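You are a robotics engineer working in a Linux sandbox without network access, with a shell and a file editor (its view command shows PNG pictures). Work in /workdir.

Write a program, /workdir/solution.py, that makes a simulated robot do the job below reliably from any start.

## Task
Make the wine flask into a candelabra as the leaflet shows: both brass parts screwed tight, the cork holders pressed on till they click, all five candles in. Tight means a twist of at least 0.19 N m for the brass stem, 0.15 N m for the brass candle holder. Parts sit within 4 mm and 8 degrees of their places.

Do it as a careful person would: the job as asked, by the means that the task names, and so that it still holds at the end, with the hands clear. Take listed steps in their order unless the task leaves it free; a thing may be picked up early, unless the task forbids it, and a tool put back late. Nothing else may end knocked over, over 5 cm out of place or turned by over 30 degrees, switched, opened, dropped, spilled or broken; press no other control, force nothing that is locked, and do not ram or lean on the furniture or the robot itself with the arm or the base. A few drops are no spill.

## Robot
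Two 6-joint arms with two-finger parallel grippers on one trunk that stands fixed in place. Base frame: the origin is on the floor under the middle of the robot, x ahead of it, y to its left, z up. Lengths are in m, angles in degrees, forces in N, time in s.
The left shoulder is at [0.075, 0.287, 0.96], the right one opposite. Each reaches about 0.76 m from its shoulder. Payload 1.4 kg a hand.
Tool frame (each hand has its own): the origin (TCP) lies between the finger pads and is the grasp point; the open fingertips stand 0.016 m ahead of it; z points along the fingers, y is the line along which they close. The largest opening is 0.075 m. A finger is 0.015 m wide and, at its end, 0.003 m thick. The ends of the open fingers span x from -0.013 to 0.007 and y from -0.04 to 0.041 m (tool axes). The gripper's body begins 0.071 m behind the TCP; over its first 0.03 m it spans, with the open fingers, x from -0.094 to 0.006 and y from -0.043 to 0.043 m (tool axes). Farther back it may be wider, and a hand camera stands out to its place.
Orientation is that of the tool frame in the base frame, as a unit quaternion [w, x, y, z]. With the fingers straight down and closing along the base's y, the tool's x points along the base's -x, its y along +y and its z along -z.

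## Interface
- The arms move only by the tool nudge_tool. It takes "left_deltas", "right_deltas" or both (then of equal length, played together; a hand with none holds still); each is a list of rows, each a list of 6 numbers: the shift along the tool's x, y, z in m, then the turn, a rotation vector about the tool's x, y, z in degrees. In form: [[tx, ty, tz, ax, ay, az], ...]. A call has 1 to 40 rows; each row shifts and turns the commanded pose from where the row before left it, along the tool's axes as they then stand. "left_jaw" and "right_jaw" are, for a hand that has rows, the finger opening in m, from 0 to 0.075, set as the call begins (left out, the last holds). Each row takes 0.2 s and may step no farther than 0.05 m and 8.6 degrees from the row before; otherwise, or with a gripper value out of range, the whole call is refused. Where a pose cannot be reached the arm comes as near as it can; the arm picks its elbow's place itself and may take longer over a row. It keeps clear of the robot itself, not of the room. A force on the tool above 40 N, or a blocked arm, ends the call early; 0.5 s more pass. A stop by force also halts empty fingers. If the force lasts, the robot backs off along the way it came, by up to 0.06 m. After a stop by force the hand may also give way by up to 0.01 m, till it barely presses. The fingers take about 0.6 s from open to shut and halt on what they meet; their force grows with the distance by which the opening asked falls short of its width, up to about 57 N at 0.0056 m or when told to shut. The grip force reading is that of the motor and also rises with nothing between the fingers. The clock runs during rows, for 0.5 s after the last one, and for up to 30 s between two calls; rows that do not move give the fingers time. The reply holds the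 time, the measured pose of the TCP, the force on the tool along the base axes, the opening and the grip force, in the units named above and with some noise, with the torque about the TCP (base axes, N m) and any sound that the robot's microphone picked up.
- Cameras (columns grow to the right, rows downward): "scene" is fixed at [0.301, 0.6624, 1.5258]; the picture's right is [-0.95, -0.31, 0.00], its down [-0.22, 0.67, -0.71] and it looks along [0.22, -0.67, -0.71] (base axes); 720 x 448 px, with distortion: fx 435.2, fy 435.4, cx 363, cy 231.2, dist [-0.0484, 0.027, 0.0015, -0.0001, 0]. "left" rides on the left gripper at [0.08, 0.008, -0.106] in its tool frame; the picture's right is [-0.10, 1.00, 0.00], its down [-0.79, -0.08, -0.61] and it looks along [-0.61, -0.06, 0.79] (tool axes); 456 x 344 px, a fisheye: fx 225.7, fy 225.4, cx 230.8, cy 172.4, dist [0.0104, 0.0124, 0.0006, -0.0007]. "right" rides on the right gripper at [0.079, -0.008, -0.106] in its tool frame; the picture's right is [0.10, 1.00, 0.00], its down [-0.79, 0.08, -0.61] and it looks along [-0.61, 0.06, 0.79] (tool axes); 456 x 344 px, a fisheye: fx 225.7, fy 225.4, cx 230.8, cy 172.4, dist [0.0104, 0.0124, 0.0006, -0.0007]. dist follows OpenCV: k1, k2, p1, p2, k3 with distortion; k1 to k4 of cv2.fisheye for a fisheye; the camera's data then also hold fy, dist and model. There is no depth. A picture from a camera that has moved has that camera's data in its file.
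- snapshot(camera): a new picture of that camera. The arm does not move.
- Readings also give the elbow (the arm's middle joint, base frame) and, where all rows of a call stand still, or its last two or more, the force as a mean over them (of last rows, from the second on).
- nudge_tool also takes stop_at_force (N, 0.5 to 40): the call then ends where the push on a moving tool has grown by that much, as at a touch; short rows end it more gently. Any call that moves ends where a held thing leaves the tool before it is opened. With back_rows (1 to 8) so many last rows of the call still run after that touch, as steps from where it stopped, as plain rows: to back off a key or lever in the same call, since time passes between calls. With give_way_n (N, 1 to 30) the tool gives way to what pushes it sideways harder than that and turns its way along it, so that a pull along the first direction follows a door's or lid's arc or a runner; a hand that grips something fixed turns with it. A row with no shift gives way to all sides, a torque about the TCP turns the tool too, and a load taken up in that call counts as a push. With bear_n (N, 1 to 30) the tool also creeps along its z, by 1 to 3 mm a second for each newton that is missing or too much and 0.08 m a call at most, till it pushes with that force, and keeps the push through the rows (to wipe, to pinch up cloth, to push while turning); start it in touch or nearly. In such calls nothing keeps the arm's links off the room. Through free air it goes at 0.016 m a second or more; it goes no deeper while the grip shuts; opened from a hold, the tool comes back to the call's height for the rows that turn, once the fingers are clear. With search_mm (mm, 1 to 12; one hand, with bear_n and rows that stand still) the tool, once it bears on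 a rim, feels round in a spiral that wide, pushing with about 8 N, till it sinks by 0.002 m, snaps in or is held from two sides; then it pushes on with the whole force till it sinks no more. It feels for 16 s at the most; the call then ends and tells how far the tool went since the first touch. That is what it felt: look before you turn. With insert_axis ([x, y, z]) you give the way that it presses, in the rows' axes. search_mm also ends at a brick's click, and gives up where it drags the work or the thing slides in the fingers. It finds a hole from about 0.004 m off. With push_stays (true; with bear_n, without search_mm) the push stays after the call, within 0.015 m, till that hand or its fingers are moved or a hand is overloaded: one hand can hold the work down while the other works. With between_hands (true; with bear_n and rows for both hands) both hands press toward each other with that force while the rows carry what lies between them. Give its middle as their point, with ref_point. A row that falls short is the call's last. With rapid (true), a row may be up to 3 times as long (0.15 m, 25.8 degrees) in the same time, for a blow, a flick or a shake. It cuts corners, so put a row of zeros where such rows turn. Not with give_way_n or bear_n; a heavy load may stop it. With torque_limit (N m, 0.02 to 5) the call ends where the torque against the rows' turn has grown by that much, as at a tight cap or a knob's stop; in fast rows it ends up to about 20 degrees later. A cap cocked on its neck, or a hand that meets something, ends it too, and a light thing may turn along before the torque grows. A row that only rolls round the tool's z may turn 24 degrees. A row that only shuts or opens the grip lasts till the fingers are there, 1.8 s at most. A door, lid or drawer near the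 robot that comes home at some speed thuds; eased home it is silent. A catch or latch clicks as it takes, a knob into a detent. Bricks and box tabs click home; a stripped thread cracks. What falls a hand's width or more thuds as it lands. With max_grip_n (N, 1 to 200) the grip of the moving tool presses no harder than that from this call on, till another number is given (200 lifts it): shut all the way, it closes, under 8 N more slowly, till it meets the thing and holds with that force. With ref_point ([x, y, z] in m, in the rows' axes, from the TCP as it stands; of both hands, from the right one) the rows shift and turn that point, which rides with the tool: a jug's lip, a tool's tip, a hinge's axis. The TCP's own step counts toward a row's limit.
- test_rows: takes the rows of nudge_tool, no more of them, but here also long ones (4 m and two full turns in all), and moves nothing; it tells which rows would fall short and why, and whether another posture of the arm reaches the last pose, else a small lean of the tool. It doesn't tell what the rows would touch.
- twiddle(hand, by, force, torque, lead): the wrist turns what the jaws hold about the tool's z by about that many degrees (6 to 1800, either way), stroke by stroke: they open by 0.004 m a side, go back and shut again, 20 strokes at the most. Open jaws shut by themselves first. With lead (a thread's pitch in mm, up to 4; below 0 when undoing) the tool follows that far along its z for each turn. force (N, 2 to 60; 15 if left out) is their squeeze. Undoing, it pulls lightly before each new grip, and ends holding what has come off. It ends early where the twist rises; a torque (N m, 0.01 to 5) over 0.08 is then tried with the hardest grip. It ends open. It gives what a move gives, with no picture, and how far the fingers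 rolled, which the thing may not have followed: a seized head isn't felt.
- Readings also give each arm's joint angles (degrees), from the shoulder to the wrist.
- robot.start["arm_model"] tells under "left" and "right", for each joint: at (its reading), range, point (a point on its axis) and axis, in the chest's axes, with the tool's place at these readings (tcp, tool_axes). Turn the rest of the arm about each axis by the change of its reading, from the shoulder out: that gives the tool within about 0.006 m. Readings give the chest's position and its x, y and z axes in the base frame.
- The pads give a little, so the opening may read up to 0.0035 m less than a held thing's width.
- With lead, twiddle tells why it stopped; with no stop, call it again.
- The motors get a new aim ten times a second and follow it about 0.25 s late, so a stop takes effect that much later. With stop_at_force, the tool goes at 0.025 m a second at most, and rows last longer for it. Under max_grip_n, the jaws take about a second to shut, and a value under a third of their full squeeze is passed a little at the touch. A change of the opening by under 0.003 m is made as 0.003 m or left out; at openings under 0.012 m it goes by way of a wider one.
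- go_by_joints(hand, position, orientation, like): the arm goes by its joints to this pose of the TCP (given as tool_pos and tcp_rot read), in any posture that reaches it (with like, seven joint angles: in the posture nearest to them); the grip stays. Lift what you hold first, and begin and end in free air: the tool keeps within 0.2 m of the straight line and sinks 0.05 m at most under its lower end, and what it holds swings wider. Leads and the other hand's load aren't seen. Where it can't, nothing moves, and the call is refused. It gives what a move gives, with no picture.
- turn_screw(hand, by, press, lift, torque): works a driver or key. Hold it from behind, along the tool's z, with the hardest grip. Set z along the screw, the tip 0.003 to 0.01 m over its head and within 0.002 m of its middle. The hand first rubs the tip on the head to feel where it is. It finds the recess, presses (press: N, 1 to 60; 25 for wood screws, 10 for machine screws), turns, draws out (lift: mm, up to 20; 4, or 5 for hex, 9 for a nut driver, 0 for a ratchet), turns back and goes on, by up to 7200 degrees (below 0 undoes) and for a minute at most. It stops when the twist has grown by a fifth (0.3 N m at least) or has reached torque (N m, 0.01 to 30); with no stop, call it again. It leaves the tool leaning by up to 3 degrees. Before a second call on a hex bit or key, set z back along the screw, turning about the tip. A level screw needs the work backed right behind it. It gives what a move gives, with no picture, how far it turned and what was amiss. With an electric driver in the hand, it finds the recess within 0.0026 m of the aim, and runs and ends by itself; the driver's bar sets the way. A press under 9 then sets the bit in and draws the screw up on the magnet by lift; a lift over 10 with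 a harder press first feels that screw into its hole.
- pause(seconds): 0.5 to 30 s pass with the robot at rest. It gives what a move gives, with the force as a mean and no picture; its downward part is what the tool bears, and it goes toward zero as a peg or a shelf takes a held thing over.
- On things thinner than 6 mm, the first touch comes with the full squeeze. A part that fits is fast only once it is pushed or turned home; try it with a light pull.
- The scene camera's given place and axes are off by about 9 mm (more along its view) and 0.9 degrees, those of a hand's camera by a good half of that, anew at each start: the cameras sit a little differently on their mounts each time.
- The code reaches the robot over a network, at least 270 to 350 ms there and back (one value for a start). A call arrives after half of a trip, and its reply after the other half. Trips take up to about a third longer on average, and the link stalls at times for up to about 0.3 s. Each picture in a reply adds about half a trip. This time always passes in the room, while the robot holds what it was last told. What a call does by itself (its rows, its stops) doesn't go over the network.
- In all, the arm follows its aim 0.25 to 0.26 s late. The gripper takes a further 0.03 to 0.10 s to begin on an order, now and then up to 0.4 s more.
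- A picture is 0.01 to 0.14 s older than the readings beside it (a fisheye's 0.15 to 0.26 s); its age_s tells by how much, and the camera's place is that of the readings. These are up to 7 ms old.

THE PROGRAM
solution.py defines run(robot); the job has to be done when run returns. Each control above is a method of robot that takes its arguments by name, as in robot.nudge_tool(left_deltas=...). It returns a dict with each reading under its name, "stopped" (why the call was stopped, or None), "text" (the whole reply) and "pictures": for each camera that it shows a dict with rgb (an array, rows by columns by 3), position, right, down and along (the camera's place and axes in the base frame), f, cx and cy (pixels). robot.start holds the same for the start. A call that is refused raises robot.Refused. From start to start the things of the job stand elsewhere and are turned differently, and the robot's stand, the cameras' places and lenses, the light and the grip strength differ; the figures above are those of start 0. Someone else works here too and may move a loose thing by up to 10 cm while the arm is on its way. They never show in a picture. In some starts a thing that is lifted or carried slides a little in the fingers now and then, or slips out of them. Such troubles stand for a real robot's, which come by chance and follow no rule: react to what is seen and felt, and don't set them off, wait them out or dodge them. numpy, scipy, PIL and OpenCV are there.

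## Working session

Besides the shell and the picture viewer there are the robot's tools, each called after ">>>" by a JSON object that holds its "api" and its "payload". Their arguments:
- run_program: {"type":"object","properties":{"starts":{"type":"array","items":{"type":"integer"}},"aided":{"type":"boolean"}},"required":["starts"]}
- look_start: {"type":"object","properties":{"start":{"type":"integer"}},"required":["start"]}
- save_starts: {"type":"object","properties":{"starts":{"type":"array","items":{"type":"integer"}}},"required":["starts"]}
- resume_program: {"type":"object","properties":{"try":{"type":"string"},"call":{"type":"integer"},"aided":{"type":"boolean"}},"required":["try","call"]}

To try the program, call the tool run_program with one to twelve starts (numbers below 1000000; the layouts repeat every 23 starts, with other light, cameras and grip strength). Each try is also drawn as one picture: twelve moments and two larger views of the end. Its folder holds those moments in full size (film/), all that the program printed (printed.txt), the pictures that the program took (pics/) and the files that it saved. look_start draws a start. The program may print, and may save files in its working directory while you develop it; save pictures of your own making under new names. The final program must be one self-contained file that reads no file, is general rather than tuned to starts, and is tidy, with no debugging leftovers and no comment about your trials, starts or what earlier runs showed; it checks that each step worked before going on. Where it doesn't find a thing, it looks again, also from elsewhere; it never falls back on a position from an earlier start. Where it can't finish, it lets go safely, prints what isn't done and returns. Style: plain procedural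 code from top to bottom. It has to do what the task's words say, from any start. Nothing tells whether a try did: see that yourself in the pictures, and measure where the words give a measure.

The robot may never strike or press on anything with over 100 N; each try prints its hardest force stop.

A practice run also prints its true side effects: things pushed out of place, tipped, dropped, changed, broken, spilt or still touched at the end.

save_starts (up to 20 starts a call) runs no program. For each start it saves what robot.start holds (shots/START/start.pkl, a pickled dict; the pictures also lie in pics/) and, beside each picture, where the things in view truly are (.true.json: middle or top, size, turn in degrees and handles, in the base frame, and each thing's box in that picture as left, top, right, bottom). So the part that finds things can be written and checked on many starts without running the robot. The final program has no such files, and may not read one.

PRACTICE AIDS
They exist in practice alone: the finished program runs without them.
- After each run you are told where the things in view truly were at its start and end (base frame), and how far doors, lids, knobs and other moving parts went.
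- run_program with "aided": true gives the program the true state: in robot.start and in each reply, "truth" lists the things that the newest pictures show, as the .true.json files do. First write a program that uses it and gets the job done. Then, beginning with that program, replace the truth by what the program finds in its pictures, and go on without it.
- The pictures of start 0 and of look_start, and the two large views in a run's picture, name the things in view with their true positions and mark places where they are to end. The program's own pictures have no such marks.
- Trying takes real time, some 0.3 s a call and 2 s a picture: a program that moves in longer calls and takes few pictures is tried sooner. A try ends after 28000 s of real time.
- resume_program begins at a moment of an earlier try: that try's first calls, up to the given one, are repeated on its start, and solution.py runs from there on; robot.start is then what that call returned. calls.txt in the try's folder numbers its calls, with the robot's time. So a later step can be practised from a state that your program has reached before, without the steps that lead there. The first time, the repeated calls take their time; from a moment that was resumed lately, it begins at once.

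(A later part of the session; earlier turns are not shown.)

```bash
cd /workdir && ls && wc -l src/*.py && python3 tools/lint.py; diff -r old/src048 src | head -400
```

```text
b.sh
exp
f.sh
fd.sh
fin.py
old
par
pics
py
rp.sh
runs
shots
solution.py
src
st.sh
start0
tools
v
   146 src/a_kin.py
   217 src/b_motion.py
   116 src/c_shapes.py
   154 src/d_scene.py
   233 src/e_vision.py
   265 src/f_survey.py
   276 src/g_plan.py
   260 src/h_task.py
   389 src/i_mount.py
   147 src/j_job.py
   119 src/z_dev.py
  2322 total
unused top: []
lathe UNDEFINED {'x', 'sign', 'rims'}
loft UNDEFINED {'sign'}
seed shadows {'DICE'}
note unused {'picture'}
run UNDEFINED {'slim', 'call', 'wrapped'}
single keys ['_tcp_rot', '_tool_pos', '_opening', '_deltas', 'short', '_jaw', 'down', 'along', 'f', 'fy', 'cx', 'cy', 'dist', 'surplus', 'search', 'fetch', 'pitch', 'put', 'shift', 'site', 'from', 'bring', 'screw', 'cross', 'STEP', 'TOSS', 'truth', 'RESULT', 'seed', 'rb', 'Trouble', 'While', 'REFUSED', 'left_', 'right_', 'chest', 'TEXT', 'nudge_tool', 'pause', 'test_rows', 'twiddle', 'go_by_joints', 'real', 'cpu', 'w', 'period', 'roll', 'point', 'like', 'orientation', 'default', 'force', 'max_grip_n', 'endpoint', 'stout', 'initial', 'borderMode', 'full_matrices', 'indices', 'return_predecessors', 'across', 'sink', 'ghosts', 'precision', 'suppress', 'linewidth', 'legacy', 'extra', 'Refused', 'arm', 'call']
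diff -r old/src048/d_scene.py src/d_scene.py
75a76,79
> def tilt(thing):
>     return between(pose(thing)[1][:, 2], UP)
> 
> 
diff -r old/src048/f_survey.py src/f_survey.py
11a12
> PROPPED = np.array([0, 0, 4, 7, 7, 0])      # how a part that leans on another may be off
64a66,72
> def rest(kind, centre, R):
>     """The pose in which a part that is turned thus, with its middle over this point, touches the table."""
>     centres, halves, radii = np.split(SHAPES[kind]['bounds'], [3, 6], 1)
>     lowest = (centres @ R[2] - halves @ abs(R[2]) - radii[:, 0] * norm(R[2, :2])).min()
>     return np.r_[(centre - R @ SHAPES[kind]['middle'])[:2], TABLE - lowest], R
> 
> 
66,67c74
<     """The nearest pose in which a part with its middle over this point rests on the table."""
<     form = SHAPES[kind]
---
>     """The nearest pose in which a part rests on the table alone."""
74,76c81
<     centres, halves, radii = np.split(form['bounds'], [3, 6], 1)
<     lowest = (centres @ R[2] - halves @ abs(R[2]) - radii[:, 0] * norm(R[2, :2])).min()
<     return np.r_[(centre - R @ form['middle'])[:2], TABLE - lowest], R
---
>     return rest(kind, centre, R)
95a101,108
> def propped(kind, p, R):
>     """The poses near a resting one in which one side of a part is propped up on another part."""
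>     form = SHAPES[kind]
>     for side in level(heading(R[:, 0] if kind in WOODEN else R[:, 2]) + np.arange(0, 360, 90)):
>         angle = min(20, np.degrees(16 / np.ptp(form['skin'] @ R.T @ side)))
>         yield rest(kind, p + R @ form['middle'], turn(angle * np.cross(side, UP)) @ R)
> 
> 
115c128,132
<         fit = dict(max(fits, key=likeness), kind=kind)
---
>         fits = sorted([dict(fit, kind=kind, leaning=False) for fit in fits], key=likeness, reverse=True)
>         for flat in fits[:2] if kind in JOB['fallen'] else ():
>             for p, R in propped(kind, flat['p'], flat['R']) if flat['score'] > 0.25 else ():
>                 fits.append(dict(match(picture, form, p, R, spread + variance(PROPPED), solids), kind=kind, leaning=True))
>         fit = max(fits, key=lambda fit: likeness(fit) - 0.05 * fit['leaning'])
119a137,138
>             if kind in JOB['fallen'] and clear[ring].mean() > 0.2:
>                 ring &= clear
124c143,164
< def confirm(thing, fit):
---
> def turned_round(picture, thing):
>     """A holder that has fallen may lie either way round: its top has the wide socket, its foot a narrow hole.
>     Sets right what is known of it, and tells whether that was needed."""
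>     if thing['kind'] not in JOB['fallen'] & {'holder', 'cork'}:
>         return False
>     eye, (p, R) = pose(picture['camera']), pose(thing)
>     facing = unit(eye[0] - middle(thing)) @ R[:, 2]
>     rings = p + (np.multiply.outer([1.2, 5.3, 9.8], FACETS) + 28 * (facing > 0) * UP) @ R.T
>     if abs(facing) < 0.35 or not in_sight(picture, eye, rings[1], blockers(picture['hand'], thing)).all():
>         return False
>     tones = np.log(cv2.remap(picture['tone'], np.float32(project(picture, eye, rings)), None, cv2.INTER_LINEAR).mean(2))
>     hole, ring, rim = abs(tones - np.median(tones[2])).mean(1)
>     socket = np.clip(ring - rim - 0.3 * (hole - rim), -0.2, 0.2)
>     agreement = thing.get('agreement', 0) + facing * socket / norm(eye[0] - p) ** 2
>     say('  ENDS', thing['kind'], middle(thing).round(), facing, norm(eye[0] - p).round(), hole, ring, rim, agreement < 0)
>     thing['agreement'] = abs(agreement)
>     if agreement < 0:
>         thing.update(p=thing['p'] + 28 * thing['R'][:, 2], R=thing['R'] @ spin(0, 180))
>     return agreement < 0
> 
> 
> def confirm(picture, thing, fit):
131a172
>     turned_round(picture, thing)
144c185
<             p, R = settle(kind, eye, fit['R'])
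---
>             p, R = (rest if fit['leaning'] else settle)(kind, eye, fit['R'])
146c187,188
<             if clearance(p + form['core'] @ R.T, THINGS).min() < 1:
---
>             overlap = np.mean(clearance(p + form['core'] @ R.T, THINGS) < 1)
>             if overlap > 0.4 * (kind in JOB['fallen']):
148c190
<             thing = add(kind, None, p, R, ON_TABLE * 5)
---
>             thing = add(kind, None, p, R, 5 * ON_TABLE + PROPPED * (fit['leaning'] or overlap > 0))
157c199
<                 confirm(thing, fit)
---
>                 confirm(picture, thing, fit)
191c233
<             confirm(thing, fit)
---
>             confirm(picture, thing, fit)
diff -r old/src048/g_plan.py src/g_plan.py
183c183,187
<         ways += [(-PEG, 23, yaw, pitch, 0, 8) for yaw in range(0, 360, 15) for pitch in (0, 15, 30, 45, 55)]
---
>         ways += [(-27, 5, 0, pitch, 0, 6) for pitch in range(150, 231, 10)]
>         for yaw in range(0, 360, 15):
>             ways += [(-PEG, 23, yaw, pitch, 0, 8) for pitch in (0, 15, 30, 45, 55)]
>             ways += [(-27, 7, yaw, 90, roll, 6) for roll in (-90, 90)]
>         ways += [(-PEG, 27, yaw, pitch, 0, 8) for yaw in (-90, 90) for pitch in range(-70, 71, 5)]
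diff -r old/src048/h_task.py src/h_task.py
94a95,96
>         if heights[0] > 10 and turned_round(picture, thing):
>             raise RuntimeError('the %s lies the other way round' % NAMES[thing['kind']])
169c171,172
<     """Moves a part to a free place, if it can to one from which it can be taken to its goal."""
---
>     """Moves a part to a free place, if it can to one from which it can be taken to its goal or to a better place.
>     A wooden arm that has to be turned over is let go tilted, and falls the rest of the way."""
171c174
<     for p, R in free_places(thing, ghosts, 40):
---
>     for p, R in free_places(thing, ghosts, 90) if np.isfinite(here.min()) else ():
173d175
<         cost, hand, grasp = best_grasp(kind, here, there)
175,176c177,183
<         onward = min(onward, 45 - 5 * R[2, 2] - np.isfinite(there).any(2).sum() / 20)
<         plans.append((cost + 2 * onward + norm(p - middle(thing)) / 300, len(plans), hand, grasp, p, R))
---
>         prospect = min(onward, 70 - 5 * R[2, 2] - np.isfinite(there).any(2).sum() / 20)
>         if kind in WOODEN and tilt(thing) > 45 and abs(R[2, 2]) > 0.7:
>             p, R = rest(kind, p, R @ spin(0, 23))
>             there = options(kind, p, R, LIFT, others(thing) + ghosts)
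>         goal = np.minimum(goal, there + onward + 5)
>         cost, hand, grasp = best_grasp(kind, here, there)
>         plans.append((cost + 2 * prospect + norm(p - middle(thing)) / 300, len(plans), hand, grasp, p, R))
diff -r old/src048/i_mount.py src/i_mount.py
199,202d198
< def tilt(thing):
<     return between(pose(thing)[1][:, 2], UP)
< 
< 
```

```bash
cd /workdir && cat src/f_survey.py src/h_task.py
```

```text
# ---------------------------------------------------------------- finding the things on the table

KIT = dict(flask=1, rack=1, pan=1, bead=1, stem=1, pale=1, dark=1, dish=5, holder=1, cork=4, red=4, white=1)
NAMES = dict(flask='flask', rack='candle rack', pan='copper pan', bead='bead', stem='brass stem', pale='pale arm',
             dark='dark arm', dish='drip dish', holder='brass holder', cork='cork holder', red='red candle',
             white='white candle')
TWINS = {('cork', 'holder'): ([0.01, 1, 0], 1.03), ('dark', 'pale'): ([0, 0, 1], 0.66)}
TABLE_GREEN = (125, 0.14, 0.4), (178, 0.36, 9)
TABLE_LILAC = (235, 0.14, 0.4), (285, 0.4, 9)
PAPER = (-60, 0, 0.4), (300, 0.13, 9)
ON_ITS_ROD = spin(1, 104)                   # the stem when it lies on its cap's edge and the end of its rod
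PROPPED = np.array([0, 0, 4, 7, 7, 0])      # how a part that leans on another may be off
CELL = 5
GRID = np.stack(np.mgrid[100:950:CELL, -660:650:CELL, TABLE:TABLE + 1], -1)[:, :, 0]


def ground(picture, height=0.0):
    """Where each pixel's ray comes down to this height over the table."""
    eye, axes = pose(picture['camera'])
    rays = picture['rays'] @ axes.T
    return eye + rays * (TABLE + height - eye[2]) / np.minimum(rays[..., 2:], -0.01)


def bare(picture):
    return (coloured(picture, TABLE_GREEN) | coloured(picture, TABLE_LILAC)) & picture['framed']


def on_grid(layer, points):
    cells = ((points - GRID[0, 0])[..., :2] / CELL + 0.5).clip(0, np.subtract(layer.shape, 1)).astype(int)
    return layer[cells[..., 0], cells[..., 1]]


def depth_in(region):
    return CELL * cv2.distanceTransform(np.uint8(region), cv2.DIST_L2, 5).clip(0, 200)


def chart(picture):
    """Maps the table: how far each cell is from its edge, from anything on it and from the leaflet."""
    eye = pose(picture['camera'])
    layers = np.uint8(np.dstack([bare(picture), coloured(picture, PAPER)]))
    layers = cv2.remap(layers, project(picture, eye, GRID).astype(np.float32), None, cv2.INTER_NEAREST)
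    layers *= norm(GRID - eye[0])[..., None] < 2 * (eye[0][2] - TABLE)
    JOB['bare'] = JOB.get('bare', False) | (cv2.morphologyEx(layers[..., 0], cv2.MORPH_OPEN, np.ones((4, 4))) > 0)
    paper = cv2.morphologyEx(layers[..., 1], cv2.MORPH_CLOSE, np.ones((3, 3)))
    JOB['paper'] = JOB.get('paper', False) | (cv2.morphologyEx(paper, cv2.MORPH_OPEN, np.ones((4, 4))) > 0)
    table = np.zeros_like(paper)
    expanse = np.argwhere(cv2.morphologyEx(np.uint8(JOB['bare']), cv2.MORPH_OPEN, np.ones((15, 15))))
    if len(expanse):
        cv2.fillConvexPoly(table, cv2.convexHull(np.int32(expanse[:, ::-1])), 1)
    _, labels, stats, _ = cv2.connectedComponentsWithStats(np.uint8(JOB['paper'] & ~JOB['bare']))
    leaflet = (labels > 0) & (stats[labels, cv2.CC_STAT_AREA] > 400) & (GRID[..., 0] > 450)
    table_ends = table * (abs(GRID[..., 1] + 100) > 450)
    clutter = cv2.morphologyEx(table_ends * ~JOB['bare'], cv2.MORPH_OPEN, np.ones((12, 12)))
    JOB.update(inside=depth_in(np.pad(table[1:-1, 1:-1], 1)), free=depth_in(JOB['bare']),
               leaflet=depth_in(~leaflet), clutter=depth_in(clutter == 0))


def unexplained(picture):
    """The pixels that look at the table and show no known thing."""
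    points = ground(picture)[::2, ::2]
    clear = on_grid(JOB['inside'], points) > 10
    clear[clear] = in_sight(picture, pose(picture['camera']), points[clear], blockers(picture['hand']))
    return cv2.erode(cv2.resize(np.uint8(clear), picture['tone'].shape[1::-1]), np.ones((3, 3))) > 0


def rest(kind, centre, R):
    """The pose in which a part that is turned thus, with its middle over this point, touches the table."""
    centres, halves, radii = np.split(SHAPES[kind]['bounds'], [3, 6], 1)
    lowest = (centres @ R[2] - halves @ abs(R[2]) - radii[:, 0] * norm(R[2, :2])).min()
    return np.r_[(centre - R @ SHAPES[kind]['middle'])[:2], TABLE - lowest], R


def settle(kind, centre, R):
    """The nearest pose in which a part rests on the table alone."""
    if abs(R[2, 2]) > 0.7:
        R = turn_onto(R[:, 2], np.sign(R[2, 2]) * UP) @ R
    elif kind in WOODEN:
        R = turn_onto(R[:, 1], np.sign(R[2, 1]) * UP) @ R
    else:
        R = spin(2, heading(R[:, 2])) @ (ON_ITS_ROD if kind == 'stem' and R[2, 2] < -0.12 else spin(1, 90))
    return rest(kind, centre, R)


def resting(kind, points, fallen):
    """The poses in which a part may rest so as to cover these points."""
    form = SHAPES[kind]
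    lengthwise = heading(np.linalg.eigh(np.cov(points[:, :2].T))[1][:, 1])
    ways = [spin(2, lengthwise)]
    if kind in CANDLES:
        ways += list(spin(2, lengthwise + np.array([0, 180])) @ spin(1, 90))
    elif kind == 'stem' or (fallen and kind in ('bead', 'holder', 'cork')):
        for lying in [spin(1, 90)] + [ON_ITS_ROD] * (kind == 'stem'):
            ways += list(spin(2, np.arange(0, 360, 20)) @ lying)
    elif fallen and kind in WOODEN:
        ways += list(ways[0] @ spin(0, [-90, 90]))
    if fallen and kind in ('pan', 'dish', 'holder', 'cork', 'dark', 'pale'):
        ways.append(ways[0] @ spin(0, 180))
    return [settle(kind, points.mean(0) + R @ (form['middle'] - form['core'].mean(0)), R) for R in ways]


def propped(kind, p, R):
    """The poses near a resting one in which one side of a part is propped up on another part."""
    form = SHAPES[kind]
    for side in level(heading(R[:, 0] if kind in WOODEN else R[:, 2]) + np.arange(0, 360, 90)):
        angle = min(20, np.degrees(16 / np.ptp(form['skin'] @ R.T @ side)))
        yield rest(kind, p + R @ form['middle'], turn(angle * np.cross(side, UP)) @ R)


def likeness(fit):
    """Ranks a fit. A part that is upside down hides its hollow, so its outline fits more easily."""
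    return fit['shown'] > 0.7 and fit['score'] + 0.2 * fit['colour'] - 0.15 * (fit['R'][2, 2] < -0.7)


def candidates(picture, kind, clear):
    """Fits of one kind of part to the patches of its colour that the table surrounds."""
    form, solids, eye = SHAPES[kind], blockers(picture['hand']), pose(picture['camera'])[0]
    alike = coloured(picture, form['colour'])
    patches = cv2.morphologyEx(np.uint8(alike & clear), cv2.MORPH_OPEN, np.ones((2, 2)))
    count, labels = cv2.connectedComponents(cv2.morphologyEx(patches, cv2.MORPH_CLOSE, np.ones((4, 4))))
    places = ground(picture, 125 if kind == 'flask' else 0.6 * form['size'].min())
    spread = np.diag((ON_TABLE * (12 + form['size'].max() / 25)) ** 2 + np.array([0, 0, 8, 2, 2, 0]) ** 2)
    for label in range(1, count):
        points = places[labels == label]
        extent = norm(np.ptp(points, axis=0)) / form['size'].max()
        if len(points) < 25 or not 0.4 < extent < 3.5 or norm(points.mean(0) - eye) > min(560, 3 * (eye[2] - TABLE)):
            continue
        fits = [match(picture, form, p, R, spread, solids) for p, R in resting(kind, points, kind in JOB['fallen'])]
        fits = sorted([dict(fit, kind=kind, leaning=False) for fit in fits], key=likeness, reverse=True)
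        for flat in fits[:2] if kind in JOB['fallen'] else ():
            for p, R in propped(kind, flat['p'], flat['R']) if flat['score'] > 0.25 else ():
                fits.append(dict(match(picture, form, p, R, spread + variance(PROPPED), solids), kind=kind, leaning=True))
        fit = max(fits, key=lambda fit: likeness(fit) - 0.05 * fit['leaning'])
        note(picture, None, fit)
        if fit['shown'] > 0.7 and fit['score'] > 0.58 - 0.1 * (kind == 'dish') and fit['colour'] > 0.5:
            hull = cv2.fillConvexPoly(np.zeros_like(patches), cv2.convexHull(np.int32(fit['pixels'])), 1)
            ring = cv2.dilate(hull, np.ones((13, 13))) > cv2.dilate(hull, np.ones((7, 7)))
            if kind in JOB['fallen'] and clear[ring].mean() > 0.2:
                ring &= clear
            if bare(picture)[ring].mean() > 0.35 + (alike & ~hull.astype(bool))[ring].mean():
                yield fit


def turned_round(picture, thing):
    """A holder that has fallen may lie either way round: its top has the wide socket, its foot a narrow hole.
    Sets right what is known of it, and tells whether that was needed."""
    if thing['kind'] not in JOB['fallen'] & {'holder', 'cork'}:
        return False
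    eye, (p, R) = pose(picture['camera']), pose(thing)
    facing = unit(eye[0] - middle(thing)) @ R[:, 2]
    rings = p + (np.multiply.outer([1.2, 5.3, 9.8], FACETS) + 28 * (facing > 0) * UP) @ R.T
    if abs(facing) < 0.35 or not in_sight(picture, eye, rings[1], blockers(picture['hand'], thing)).all():
        return False
    tones = np.log(cv2.remap(picture['tone'], np.float32(project(picture, eye, rings)), None, cv2.INTER_LINEAR).mean(2))
    hole, ring, rim = abs(tones - np.median(tones[2])).mean(1)
    socket = np.clip(ring - rim - 0.3 * (hole - rim), -0.2, 0.2)
    agreement = thing.get('agreement', 0) + facing * socket / norm(eye[0] - p) ** 2
    say('  ENDS', thing['kind'], middle(thing).round(), facing, norm(eye[0] - p).round(), hole, ring, rim, agreement < 0)
    thing['agreement'] = abs(agreement)
    if agreement < 0:
        thing.update(p=thing['p'] + 28 * thing['R'][:, 2], R=thing['R'] @ spin(0, 180))
    return agreement < 0


def confirm(picture, thing, fit):
    """Keeps count of how well a thing was seen, and tells parts of one shape apart by their tint."""
    thing['belief'] = min(thing['belief'] + fit['score'], 2 + fit['score'])
    for kinds, (weights, limit) in TWINS.items():
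        if thing['kind'] in kinds and len(fit['tints']) > 30:
            thing['tints'].append(np.median(fit['tints'] @ weights))
            thing['kind'] = kinds[int(np.mean(thing['tints']) > limit)]
            thing['form'] = SHAPES[thing['kind']]
    turned_round(picture, thing)


def discover(picture):
    """Adds the parts that the picture shows and that aren't known yet: first those that hide others."""
    eye = pose(picture['camera'])[0]
    small = ['stem', 'pan', 'bead', 'holder', 'cork', 'dish', *JOB['fallen'] & {'red', 'white'}]
    for kinds in (['flask'], ['rack', 'pale', 'dark'], small):
        clear = unexplained(picture)
        fits = [fit for kind in kinds for fit in candidates(picture, kind, clear)]
        for fit in sorted(fits, key=lambda fit: 0.01 * fit['surprise'] - fit['score'] - 0.3 * fit['colour']):
            kind, form = fit['kind'], SHAPES[fit['kind']]
            ray = fit['p'] + fit['R'] @ form['middle'] - eye
            p, R = (rest if fit['leaning'] else settle)(kind, eye, fit['R'])
            p[:2] += ray[:2] * (p + R @ form['middle'] - eye)[2] / ray[2]
            overlap = np.mean(clearance(p + form['core'] @ R.T, THINGS) < 1)
            if overlap > 0.4 * (kind in JOB['fallen']):
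                continue
            thing = add(kind, None, p, R, 5 * ON_TABLE + PROPPED * (fit['leaning'] or overlap > 0))
            J = sensitivity(picture['camera'], p) * (ON_TABLE > 0.1)[:, None]
            J[:, thing['at']] += np.eye(6)
            JOB['spread'][thing['at']] = J @ JOB['spread']
            JOB['spread'][:, thing['at']] = JOB['spread'] @ J.T
            for x in SLOTS if kind == 'rack' else ():
                add('red', thing, [x, 0, 5], np.eye(3), [0.5, 0.5, 0.3, 1, 1, 0])
            fit = track(picture, thing, least=0.45)
            if fit['good']:
                confirm(picture, thing, fit)
            else:
                forget(thing)


def find_again(picture, thing):
    """Looks all over the picture for the flask or the rack, which take their parts along when they are moved."""
    riders = [other for other in THINGS if rides_on(other, thing)]
    THINGS[:] = others(*riders)
    fits = list(candidates(picture, thing['kind'], unexplained(picture)))
    THINGS.extend(riders)
    for fit in fits:
        if 8 < norm(fit['p'] - thing['p']) < 130:
            turned = wrap(heading(fit['R'][:, 0]) - heading(thing['R'][:, 0]), 180) * (thing['kind'] == 'rack')
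            place(thing, None, np.r_[fit['p'][:2], TABLE], spin(2, turned) @ thing['R'], 8 * ON_TABLE)
            say('FOUND AGAIN', thing['kind'], thing['p'])
            track(picture, thing)


def take_bearings(picture, *but):
    """Tracks what rests on the table, which tells where the camera truly is. Returns the things with their fits."""
    eye = pose(picture['camera'])[0]
    near = [thing for kind in KIT for thing in every(kind)
            if thing['parent'] is None and thing not in but and norm(thing['p'] - eye) < 560]
    return [(thing, track(picture, thing, least=0.55)) for thing in near]


def study(picture):
    """Takes in all that a picture of the table shows."""
    hand = picture['hand']
    if not ARM[hand]['held']:
        track(picture, ARM[hand]['fingers'], least=0.45)
    for thing, fit in take_bearings(picture):
        if fit['good']:
            confirm(picture, thing, fit)
        elif fit['shown'] > 0.5 and thing['kind'] in ('flask', 'rack') and mounted('flask'):
            find_again(picture, thing)
        elif fit['shown'] > 0.8 and fit['score'] < 0.45:
            thing['belief'] -= 1.2 - fit['colour']
            if thing['belief'] < 0:
                forget(thing)
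    chart(picture)
    discover(picture)
    for rack in every('rack'):
        candles = [thing for thing in THINGS if thing['parent'] is rack]
        if len(candles) == len(SLOTS):
            tell_white(picture, candles)
    eye = pose(picture['camera'])
    seen = norm(GRID - eye[0]) < min(520, 2.5 * (eye[0][2] - TABLE))
    seen[seen] = in_sight(picture, eye, GRID[seen], blockers(hand))
    JOB['unseen'] *= np.where(depth_in(seen) > 20, 0.2, 1)


def tell_white(picture, candles):
    """The white candle is the one that has shown the least red."""
    eye, red = pose(picture['camera']), coloured(picture, SHAPES['red']['colour'])
    for candle in candles:
        points = np.linspace(spot(candle, 25 * UP), spot(candle, 70 * UP), 10)
        points = points[in_sight(picture, eye, points, blockers(picture['hand'], candle))]
        x, y = project(picture, eye, points).round().astype(int).T
        candle['tints'] += list(red[y, x] - 0.5)
    white = min(candles, key=lambda candle: sum(candle['tints']))
    for candle in candles:
        candle['kind'] = 'white' if candle is white else 'red'
        candle['form'] = SHAPES[candle['kind']]


# ---------------------------------------------------------------- looking round

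SURVEY = [(300, 120, 0, 3, 75), (370, 240, -25, 12, 0), (300, 400, 0, 0, 75),       # the left hand's x, y, yaw,
          (370, 300, 45, 20, 40), (430, 120, 10, 27, 0)]                            # pitch and opening


def survey():
    """Each hand looks over its half of the table, at several openings so that it gets to know its fingers."""
    JOB['surveyed'] = False
    for hand in HANDS:
        p, R = tool(hand)
        if p[2] < 990:
            glide(hand, np.r_[p[:2], 1000], R, step=30)
    for hand in sorted(HANDS, key=lambda hand: SIDE[hand] * tool(hand)[0][1]):
        park(hand)
    for hand in HANDS:
        for x, y, yaw, pitch, opening in SURVEY:
            travel(hand, np.array([x, -SIDE[hand] * y, 1005]), attitude(-SIDE[hand] * yaw, pitch))
            grip(hand, opening)
            study(photograph(hand))
        park(hand)
    JOB['surveyed'] = True


def look_at(target):
    """Studies a spot of the table from above, with whichever hand sees it better."""
    hand = face(HANDS, target + 15 * UP, (45, 85))
    if hand:
        study(photograph(hand))
        park(hand)


def search(kinds, views):
    """Looks into the least seen corners till all things of these kinds are known."""
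    for _ in range(views):
        for kind, count in KIT.items():
            ranked = sorted(every(kind), key=lambda thing: -thing['belief'] - 9 * thing['mounted'])
            for thing in ranked[count:]:
                say('surplus', kind, middle(thing))
                forget(thing)
                JOB['unseen'] += norm(GRID - middle(thing)) < 60
        if all(len(every(kind)) == KIT[kind] for kind in kinds):
            return
        wanted = (JOB['inside'] > 15) & (JOB['leaflet'] > 10) & (JOB['clutter'] > 10) & (clearance(GRID, THINGS) > 12)
        wanted = wanted * (GRID[..., 0] < 790) * (abs(GRID[..., 1] + 40) < 560) * JOB['unseen'] * (1.1 - JOB['bare'])
        target = GRID.reshape(-1, 3)[(cv2.GaussianBlur(wanted, (0, 0), 8) * (wanted > 0)).argmax()]
        say('search', [k for k in kinds if len(every(k)) != KIT[k]], target)
        JOB['unseen'] *= np.where(norm(GRID - target) < 70, 0.4, 1)
        look_at(target)


def mislay(thing):
    """Gives up what was known of a thing, so that it is searched for anew, first of all nearby."""
    JOB['unseen'] = 0.03 + np.exp(-(norm((GRID - middle(thing))[..., :2]) / 150) ** 2)
    forget(thing)


def lose(thing, why):
    """Breaks off a step for a thing that is missing. A candle gets a second chance, as its rack may have moved."""
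    thing['belief'] -= 1
    if thing['parent'] not in every('rack') or thing['belief'] < -2:
        mislay(thing)
    raise RuntimeError('the %s %s' % (NAMES[thing['kind']], why))


# ---------------------------------------------------------------- picking up and putting down

IN_FINGERS = np.diag([1.5, 0.4, 1.5, 2, 3, 2])      # how a thing may lie off in the fingers
PIVOTED = np.diag([0, 0, 0, 0, 9, 0])               # what the other hand's camera can tell of a slip
SLID = np.c_[np.diag([1, 0.5, 1, 5, 9, 5]), [4.2, 0, 2.8, 0, 0, 0]]     # and what the hand's own can


def about_pinch(thing, spread):
    """The spread of a held thing's pose when it shifts in the fingers and turns about their tips."""
    return np.r_[spread[:3] + np.radians(np.cross(spread[3:].T, thing['p'] - PINCH)).T, spread[3:]]


def fetch(thing, hand, grasp):
    """Picks a thing up, looking at it again and again on the way down."""
    width, _, squeeze, weight = HOLDS[thing['kind']]
    if any(arm['held'] for arm in ARM.values()):
        raise RuntimeError('a hand is not free')
    keep()
    say('fetch', thing['kind'], hand, middle(thing).round(), 'pitch', between(pose(thing)[1] @ grasp[1][:, 2], -UP).round())
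    park(OTHER[hand])
    grip(hand, wide(thing['kind']))
    travel(hand, spot(thing, grasp[0]) + LIFT * UP, pose(thing)[1] @ grasp[1])
    heights = [LIFT, 20, 0.3]
    while heights:
        picture, expected = photograph(hand), middle(thing)
        track(picture, ARM[hand]['fingers'], least=0.45)
        take_bearings(picture, thing)
        if not track(picture, thing, least=0.42, upset=8 * ON_TABLE)['good'] and heights[0] > 10:
            lose(thing, 'is not where it was')
        if heights[0] > 10 and turned_round(picture, thing):
            raise RuntimeError('the %s lies the other way round' % NAMES[thing['kind']])
        p, R = spot(thing, grasp[0]), pose(thing)[1] @ grasp[1]
        say('  at', heights[0], (tool(hand)[0] - p).round(1), 'moved', (middle(thing) - expected).round(1))
        if norm(middle(thing) - expected) < 5:
            heights.pop(0)
        if heights:
            glide(hand, p + heights[0] * UP, R, step=6, still=1)
    if norm(tool(hand)[0] - p) > 22:
        raise RuntimeError('something is in the way to the %s' % NAMES[thing['kind']])
    centre_on(hand, p + R @ PINCH, 1.2)
    grip(hand, 0, squeeze)
    say('  got', ARM[hand]['opening'], (tool(hand)[0] - p).round(1))
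    if not dict(dark=3, pale=3, stem=17).get(thing['kind'], width - 6) < ARM[hand]['opening'] < width + 5:
        let_go(hand, thing, LIFT)
        lose(thing, 'was not caught')
    thing['lay'] = pose(thing)[1]
    hang(thing, hand, np.zeros(6))
    loosen(thing, about_pinch(thing, IN_FINGERS))
    thing['p'][1] -= (thing['p'] + thing['R'] @ (grasp[0] + grasp[1] @ PINCH))[1]
    ARM[hand].update(held=thing, load=weight * UP)
    p, R = tool(hand)
    glide(hand, p + (20 if thing['kind'] == 'flask' else LIFT) * UP, R, still=3)
    check_hold(photograph(hand), thing)


def check_hold(picture, thing):
    """Makes sure that a thing is still in the fingers, and sees how it lies there."""
    hand = thing['parent']
    if ARM[hand]['opening'] < 2:
        ARM[hand].update(held=None, load=0 * UP)
        JOB['fallen'].add(thing['kind'])
        lose(thing, 'slipped out of the fingers')
    loosen(thing, about_pinch(thing, 0.1 * IN_FINGERS))
    fit = track(picture, thing, least=0.4, upset=about_pinch(thing, SLID if picture['hand'] == hand else PIVOTED))
    say('  hold', picture['hand'][0], '%.2f %.0f' % (fit['score'], fit['surprise']), fit['upset'], thing['p'].round(1), thing['R'][:, 2].round(2))
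    return fit['good']


def let_go(hand, thing, rise):
    """Takes the strain off the arm, opens the fingers and lifts them away."""
    ARM[hand].update(held=None, load=0 * UP)
    relax(hand)
    p, R = tool(hand)
    grip(hand, wide(thing['kind']))
    glide(hand, p + rise * UP, R, still=3)


def put_down(thing, p, R):
    """Stands a held thing on the table."""
    hand = thing['parent']
    R = handiest(thing, p, R, LIFT)
    say('put', thing['kind'], p.round())
    if thing['kind'] == 'flask':
        glide(hand, *holding(thing, p + 20 * UP, R), still=3)
    else:
        travel(hand, *holding(thing, p + LIFT * UP, R))
    for height in (8, 0):
        picture = photograph(hand)
        take_bearings(picture)
        check_hold(picture, thing)
        glide(hand, *holding(thing, p + height * UP, R), step=8 if height else 3, touching=not height)
    while ARM[hand]['load'][2] > 2:
        ARM[hand]['load'] -= 5 * UP
        glide(hand, *holding(thing, p, R), touching=True)
    place(thing, None, *settle(thing['kind'], middle(thing), pose(thing)[1]), 3 * ON_TABLE)
    let_go(hand, thing, LIFT)
    picture = photograph(hand)
    take_bearings(picture, thing)
    chart(picture)
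    if not track(picture, thing, least=0.42, upset=8 * ON_TABLE)['good']:
        JOB['fallen'].add(thing['kind'])
        lose(thing, 'is not where it was put')


def shift(thing, goal, ghosts):
    """Moves a part to a free place, if it can to one from which it can be taken to its goal or to a better place.
    A wooden arm that has to be turned over is let go tilted, and falls the rest of the way."""
    kind, here, plans = thing['kind'], picks(thing), []
    for p, R in free_places(thing, ghosts, 90) if np.isfinite(here.min()) else ():
        there = options(kind, p, R, LIFT, others(thing) + ghosts)
        onward = best_grasp(kind, there + grasps(kind)[2], goal)[0]
        prospect = min(onward, 70 - 5 * R[2, 2] - np.isfinite(there).any(2).sum() / 20)
        if kind in WOODEN and tilt(thing) > 45 and abs(R[2, 2]) > 0.7:
            p, R = rest(kind, p, R @ spin(0, 23))
            there = options(kind, p, R, LIFT, others(thing) + ghosts)
        goal = np.minimum(goal, there + onward + 5)
        cost, hand, grasp = best_grasp(kind, here, there)
        plans.append((cost + 2 * prospect + norm(p - middle(thing)) / 300, len(plans), hand, grasp, p, R))
        if len(plans) > 11 and min(plans)[0] < 25:
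            break
    if not plans or np.isinf(min(plans)[0]):
        raise RuntimeError('the %s cannot be got at' % NAMES[kind])
    _, _, hand, grasp, p, R = min(plans)
    say('shift', kind, min(plans)[0], len(plans))
    fetch(thing, hand, grasp)
    put_down(thing, p, R)


# ---------------------------------------------------------------- bringing the flask within reach of both hands

# The room that the candelabra will take, with the narrow strip between it and the robot.
CROWN = shape(drum(108, 212, 262) + drum(29, 180, 290) + loft(*[(z, -250, 0, -100, 100) for z in (0, 20)]))


def ghost(form, p):
    return dict(form=form, parent=None, p=p, R=np.eye(3))


def loose_parts():
    return [thing for thing in THINGS if thing['parent'] is None and thing['kind'] not in ('flask', 'rack')]


def in_the_way(flask, site):
    way = np.linspace(flask['p'], site, 12)
    return [thing for thing in loose_parts() + every('rack')
            if clearance(way[1:], [thing]).min() < min(76, clearance(way[:1], [thing])[0])]


def choose_site(flask):
    """A place before the robot that takes the least clearing."""
    stuck = [thing for thing in loose_parts() if np.isinf(picks(thing).min())] + every('rack')
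    sites = []
    for site in np.stack(np.mgrid[370:451:10, -60:41:10, TABLE:TABLE + 1], -1).reshape(-1, 3):
        near = [thing for thing in loose_parts() + every('rack') if clearance(site[None], [thing])[0] < 90]
        cost = sum(50 if thing in stuck else 0.5 for thing in in_the_way(flask, site) + near)
        cost += norm((site[:2] - [400, -10]) / [22, 30]) ** 2 + max(0, 68 - on_grid(JOB['inside'], site))
        sites.append((cost, *site))
    return np.array(min(sites)[1:])


def make_room(flask, site):
    """Moves the parts that lie in the flask's way, and those that the candelabra will bar the way to."""
    ghosts = [ghost(CROWN, site)] + [ghost(flask['form'], p) for p in np.linspace(flask['p'], site, 5)]
    for thing in sorted(loose_parts(), key=lambda thing: picks(thing).min()):
        if thing in in_the_way(flask, site) or picks(thing, ghosts).min() > picks(thing).min() + 2.5:
            shift(thing, np.zeros((1, 1, 1)), ghosts)


def set_flask():
    if not every('flask'):
        survey()
    if not every('flask'):
        raise RuntimeError('the flask was not found')
    search(KIT, 4)
    flask = every('flask')[0]
    site = choose_site(flask)
    say('site', site, 'from', flask['p'].round())
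    if norm(site - flask['p']) > 20:
        make_room(flask, site)
        pitch = between(grasps('flask')[1][..., 2], -UP)
        there = options('flask', site, flask['R'], LIFT, others(flask)) + ((pitch - 20) / 8) ** 2
        cost, hand, grasp = best_grasp('flask', picks(flask), there)
        if np.isinf(cost) or in_the_way(flask, site):
            raise RuntimeError('the flask cannot be moved')
        fetch(flask, hand, grasp)
        put_down(flask, site, np.eye(3))
    flask['mounted'] = True


def lay_out():
    search(KIT, 8)
    for flask in every('flask'):
        make_room(flask, flask['p'])
```

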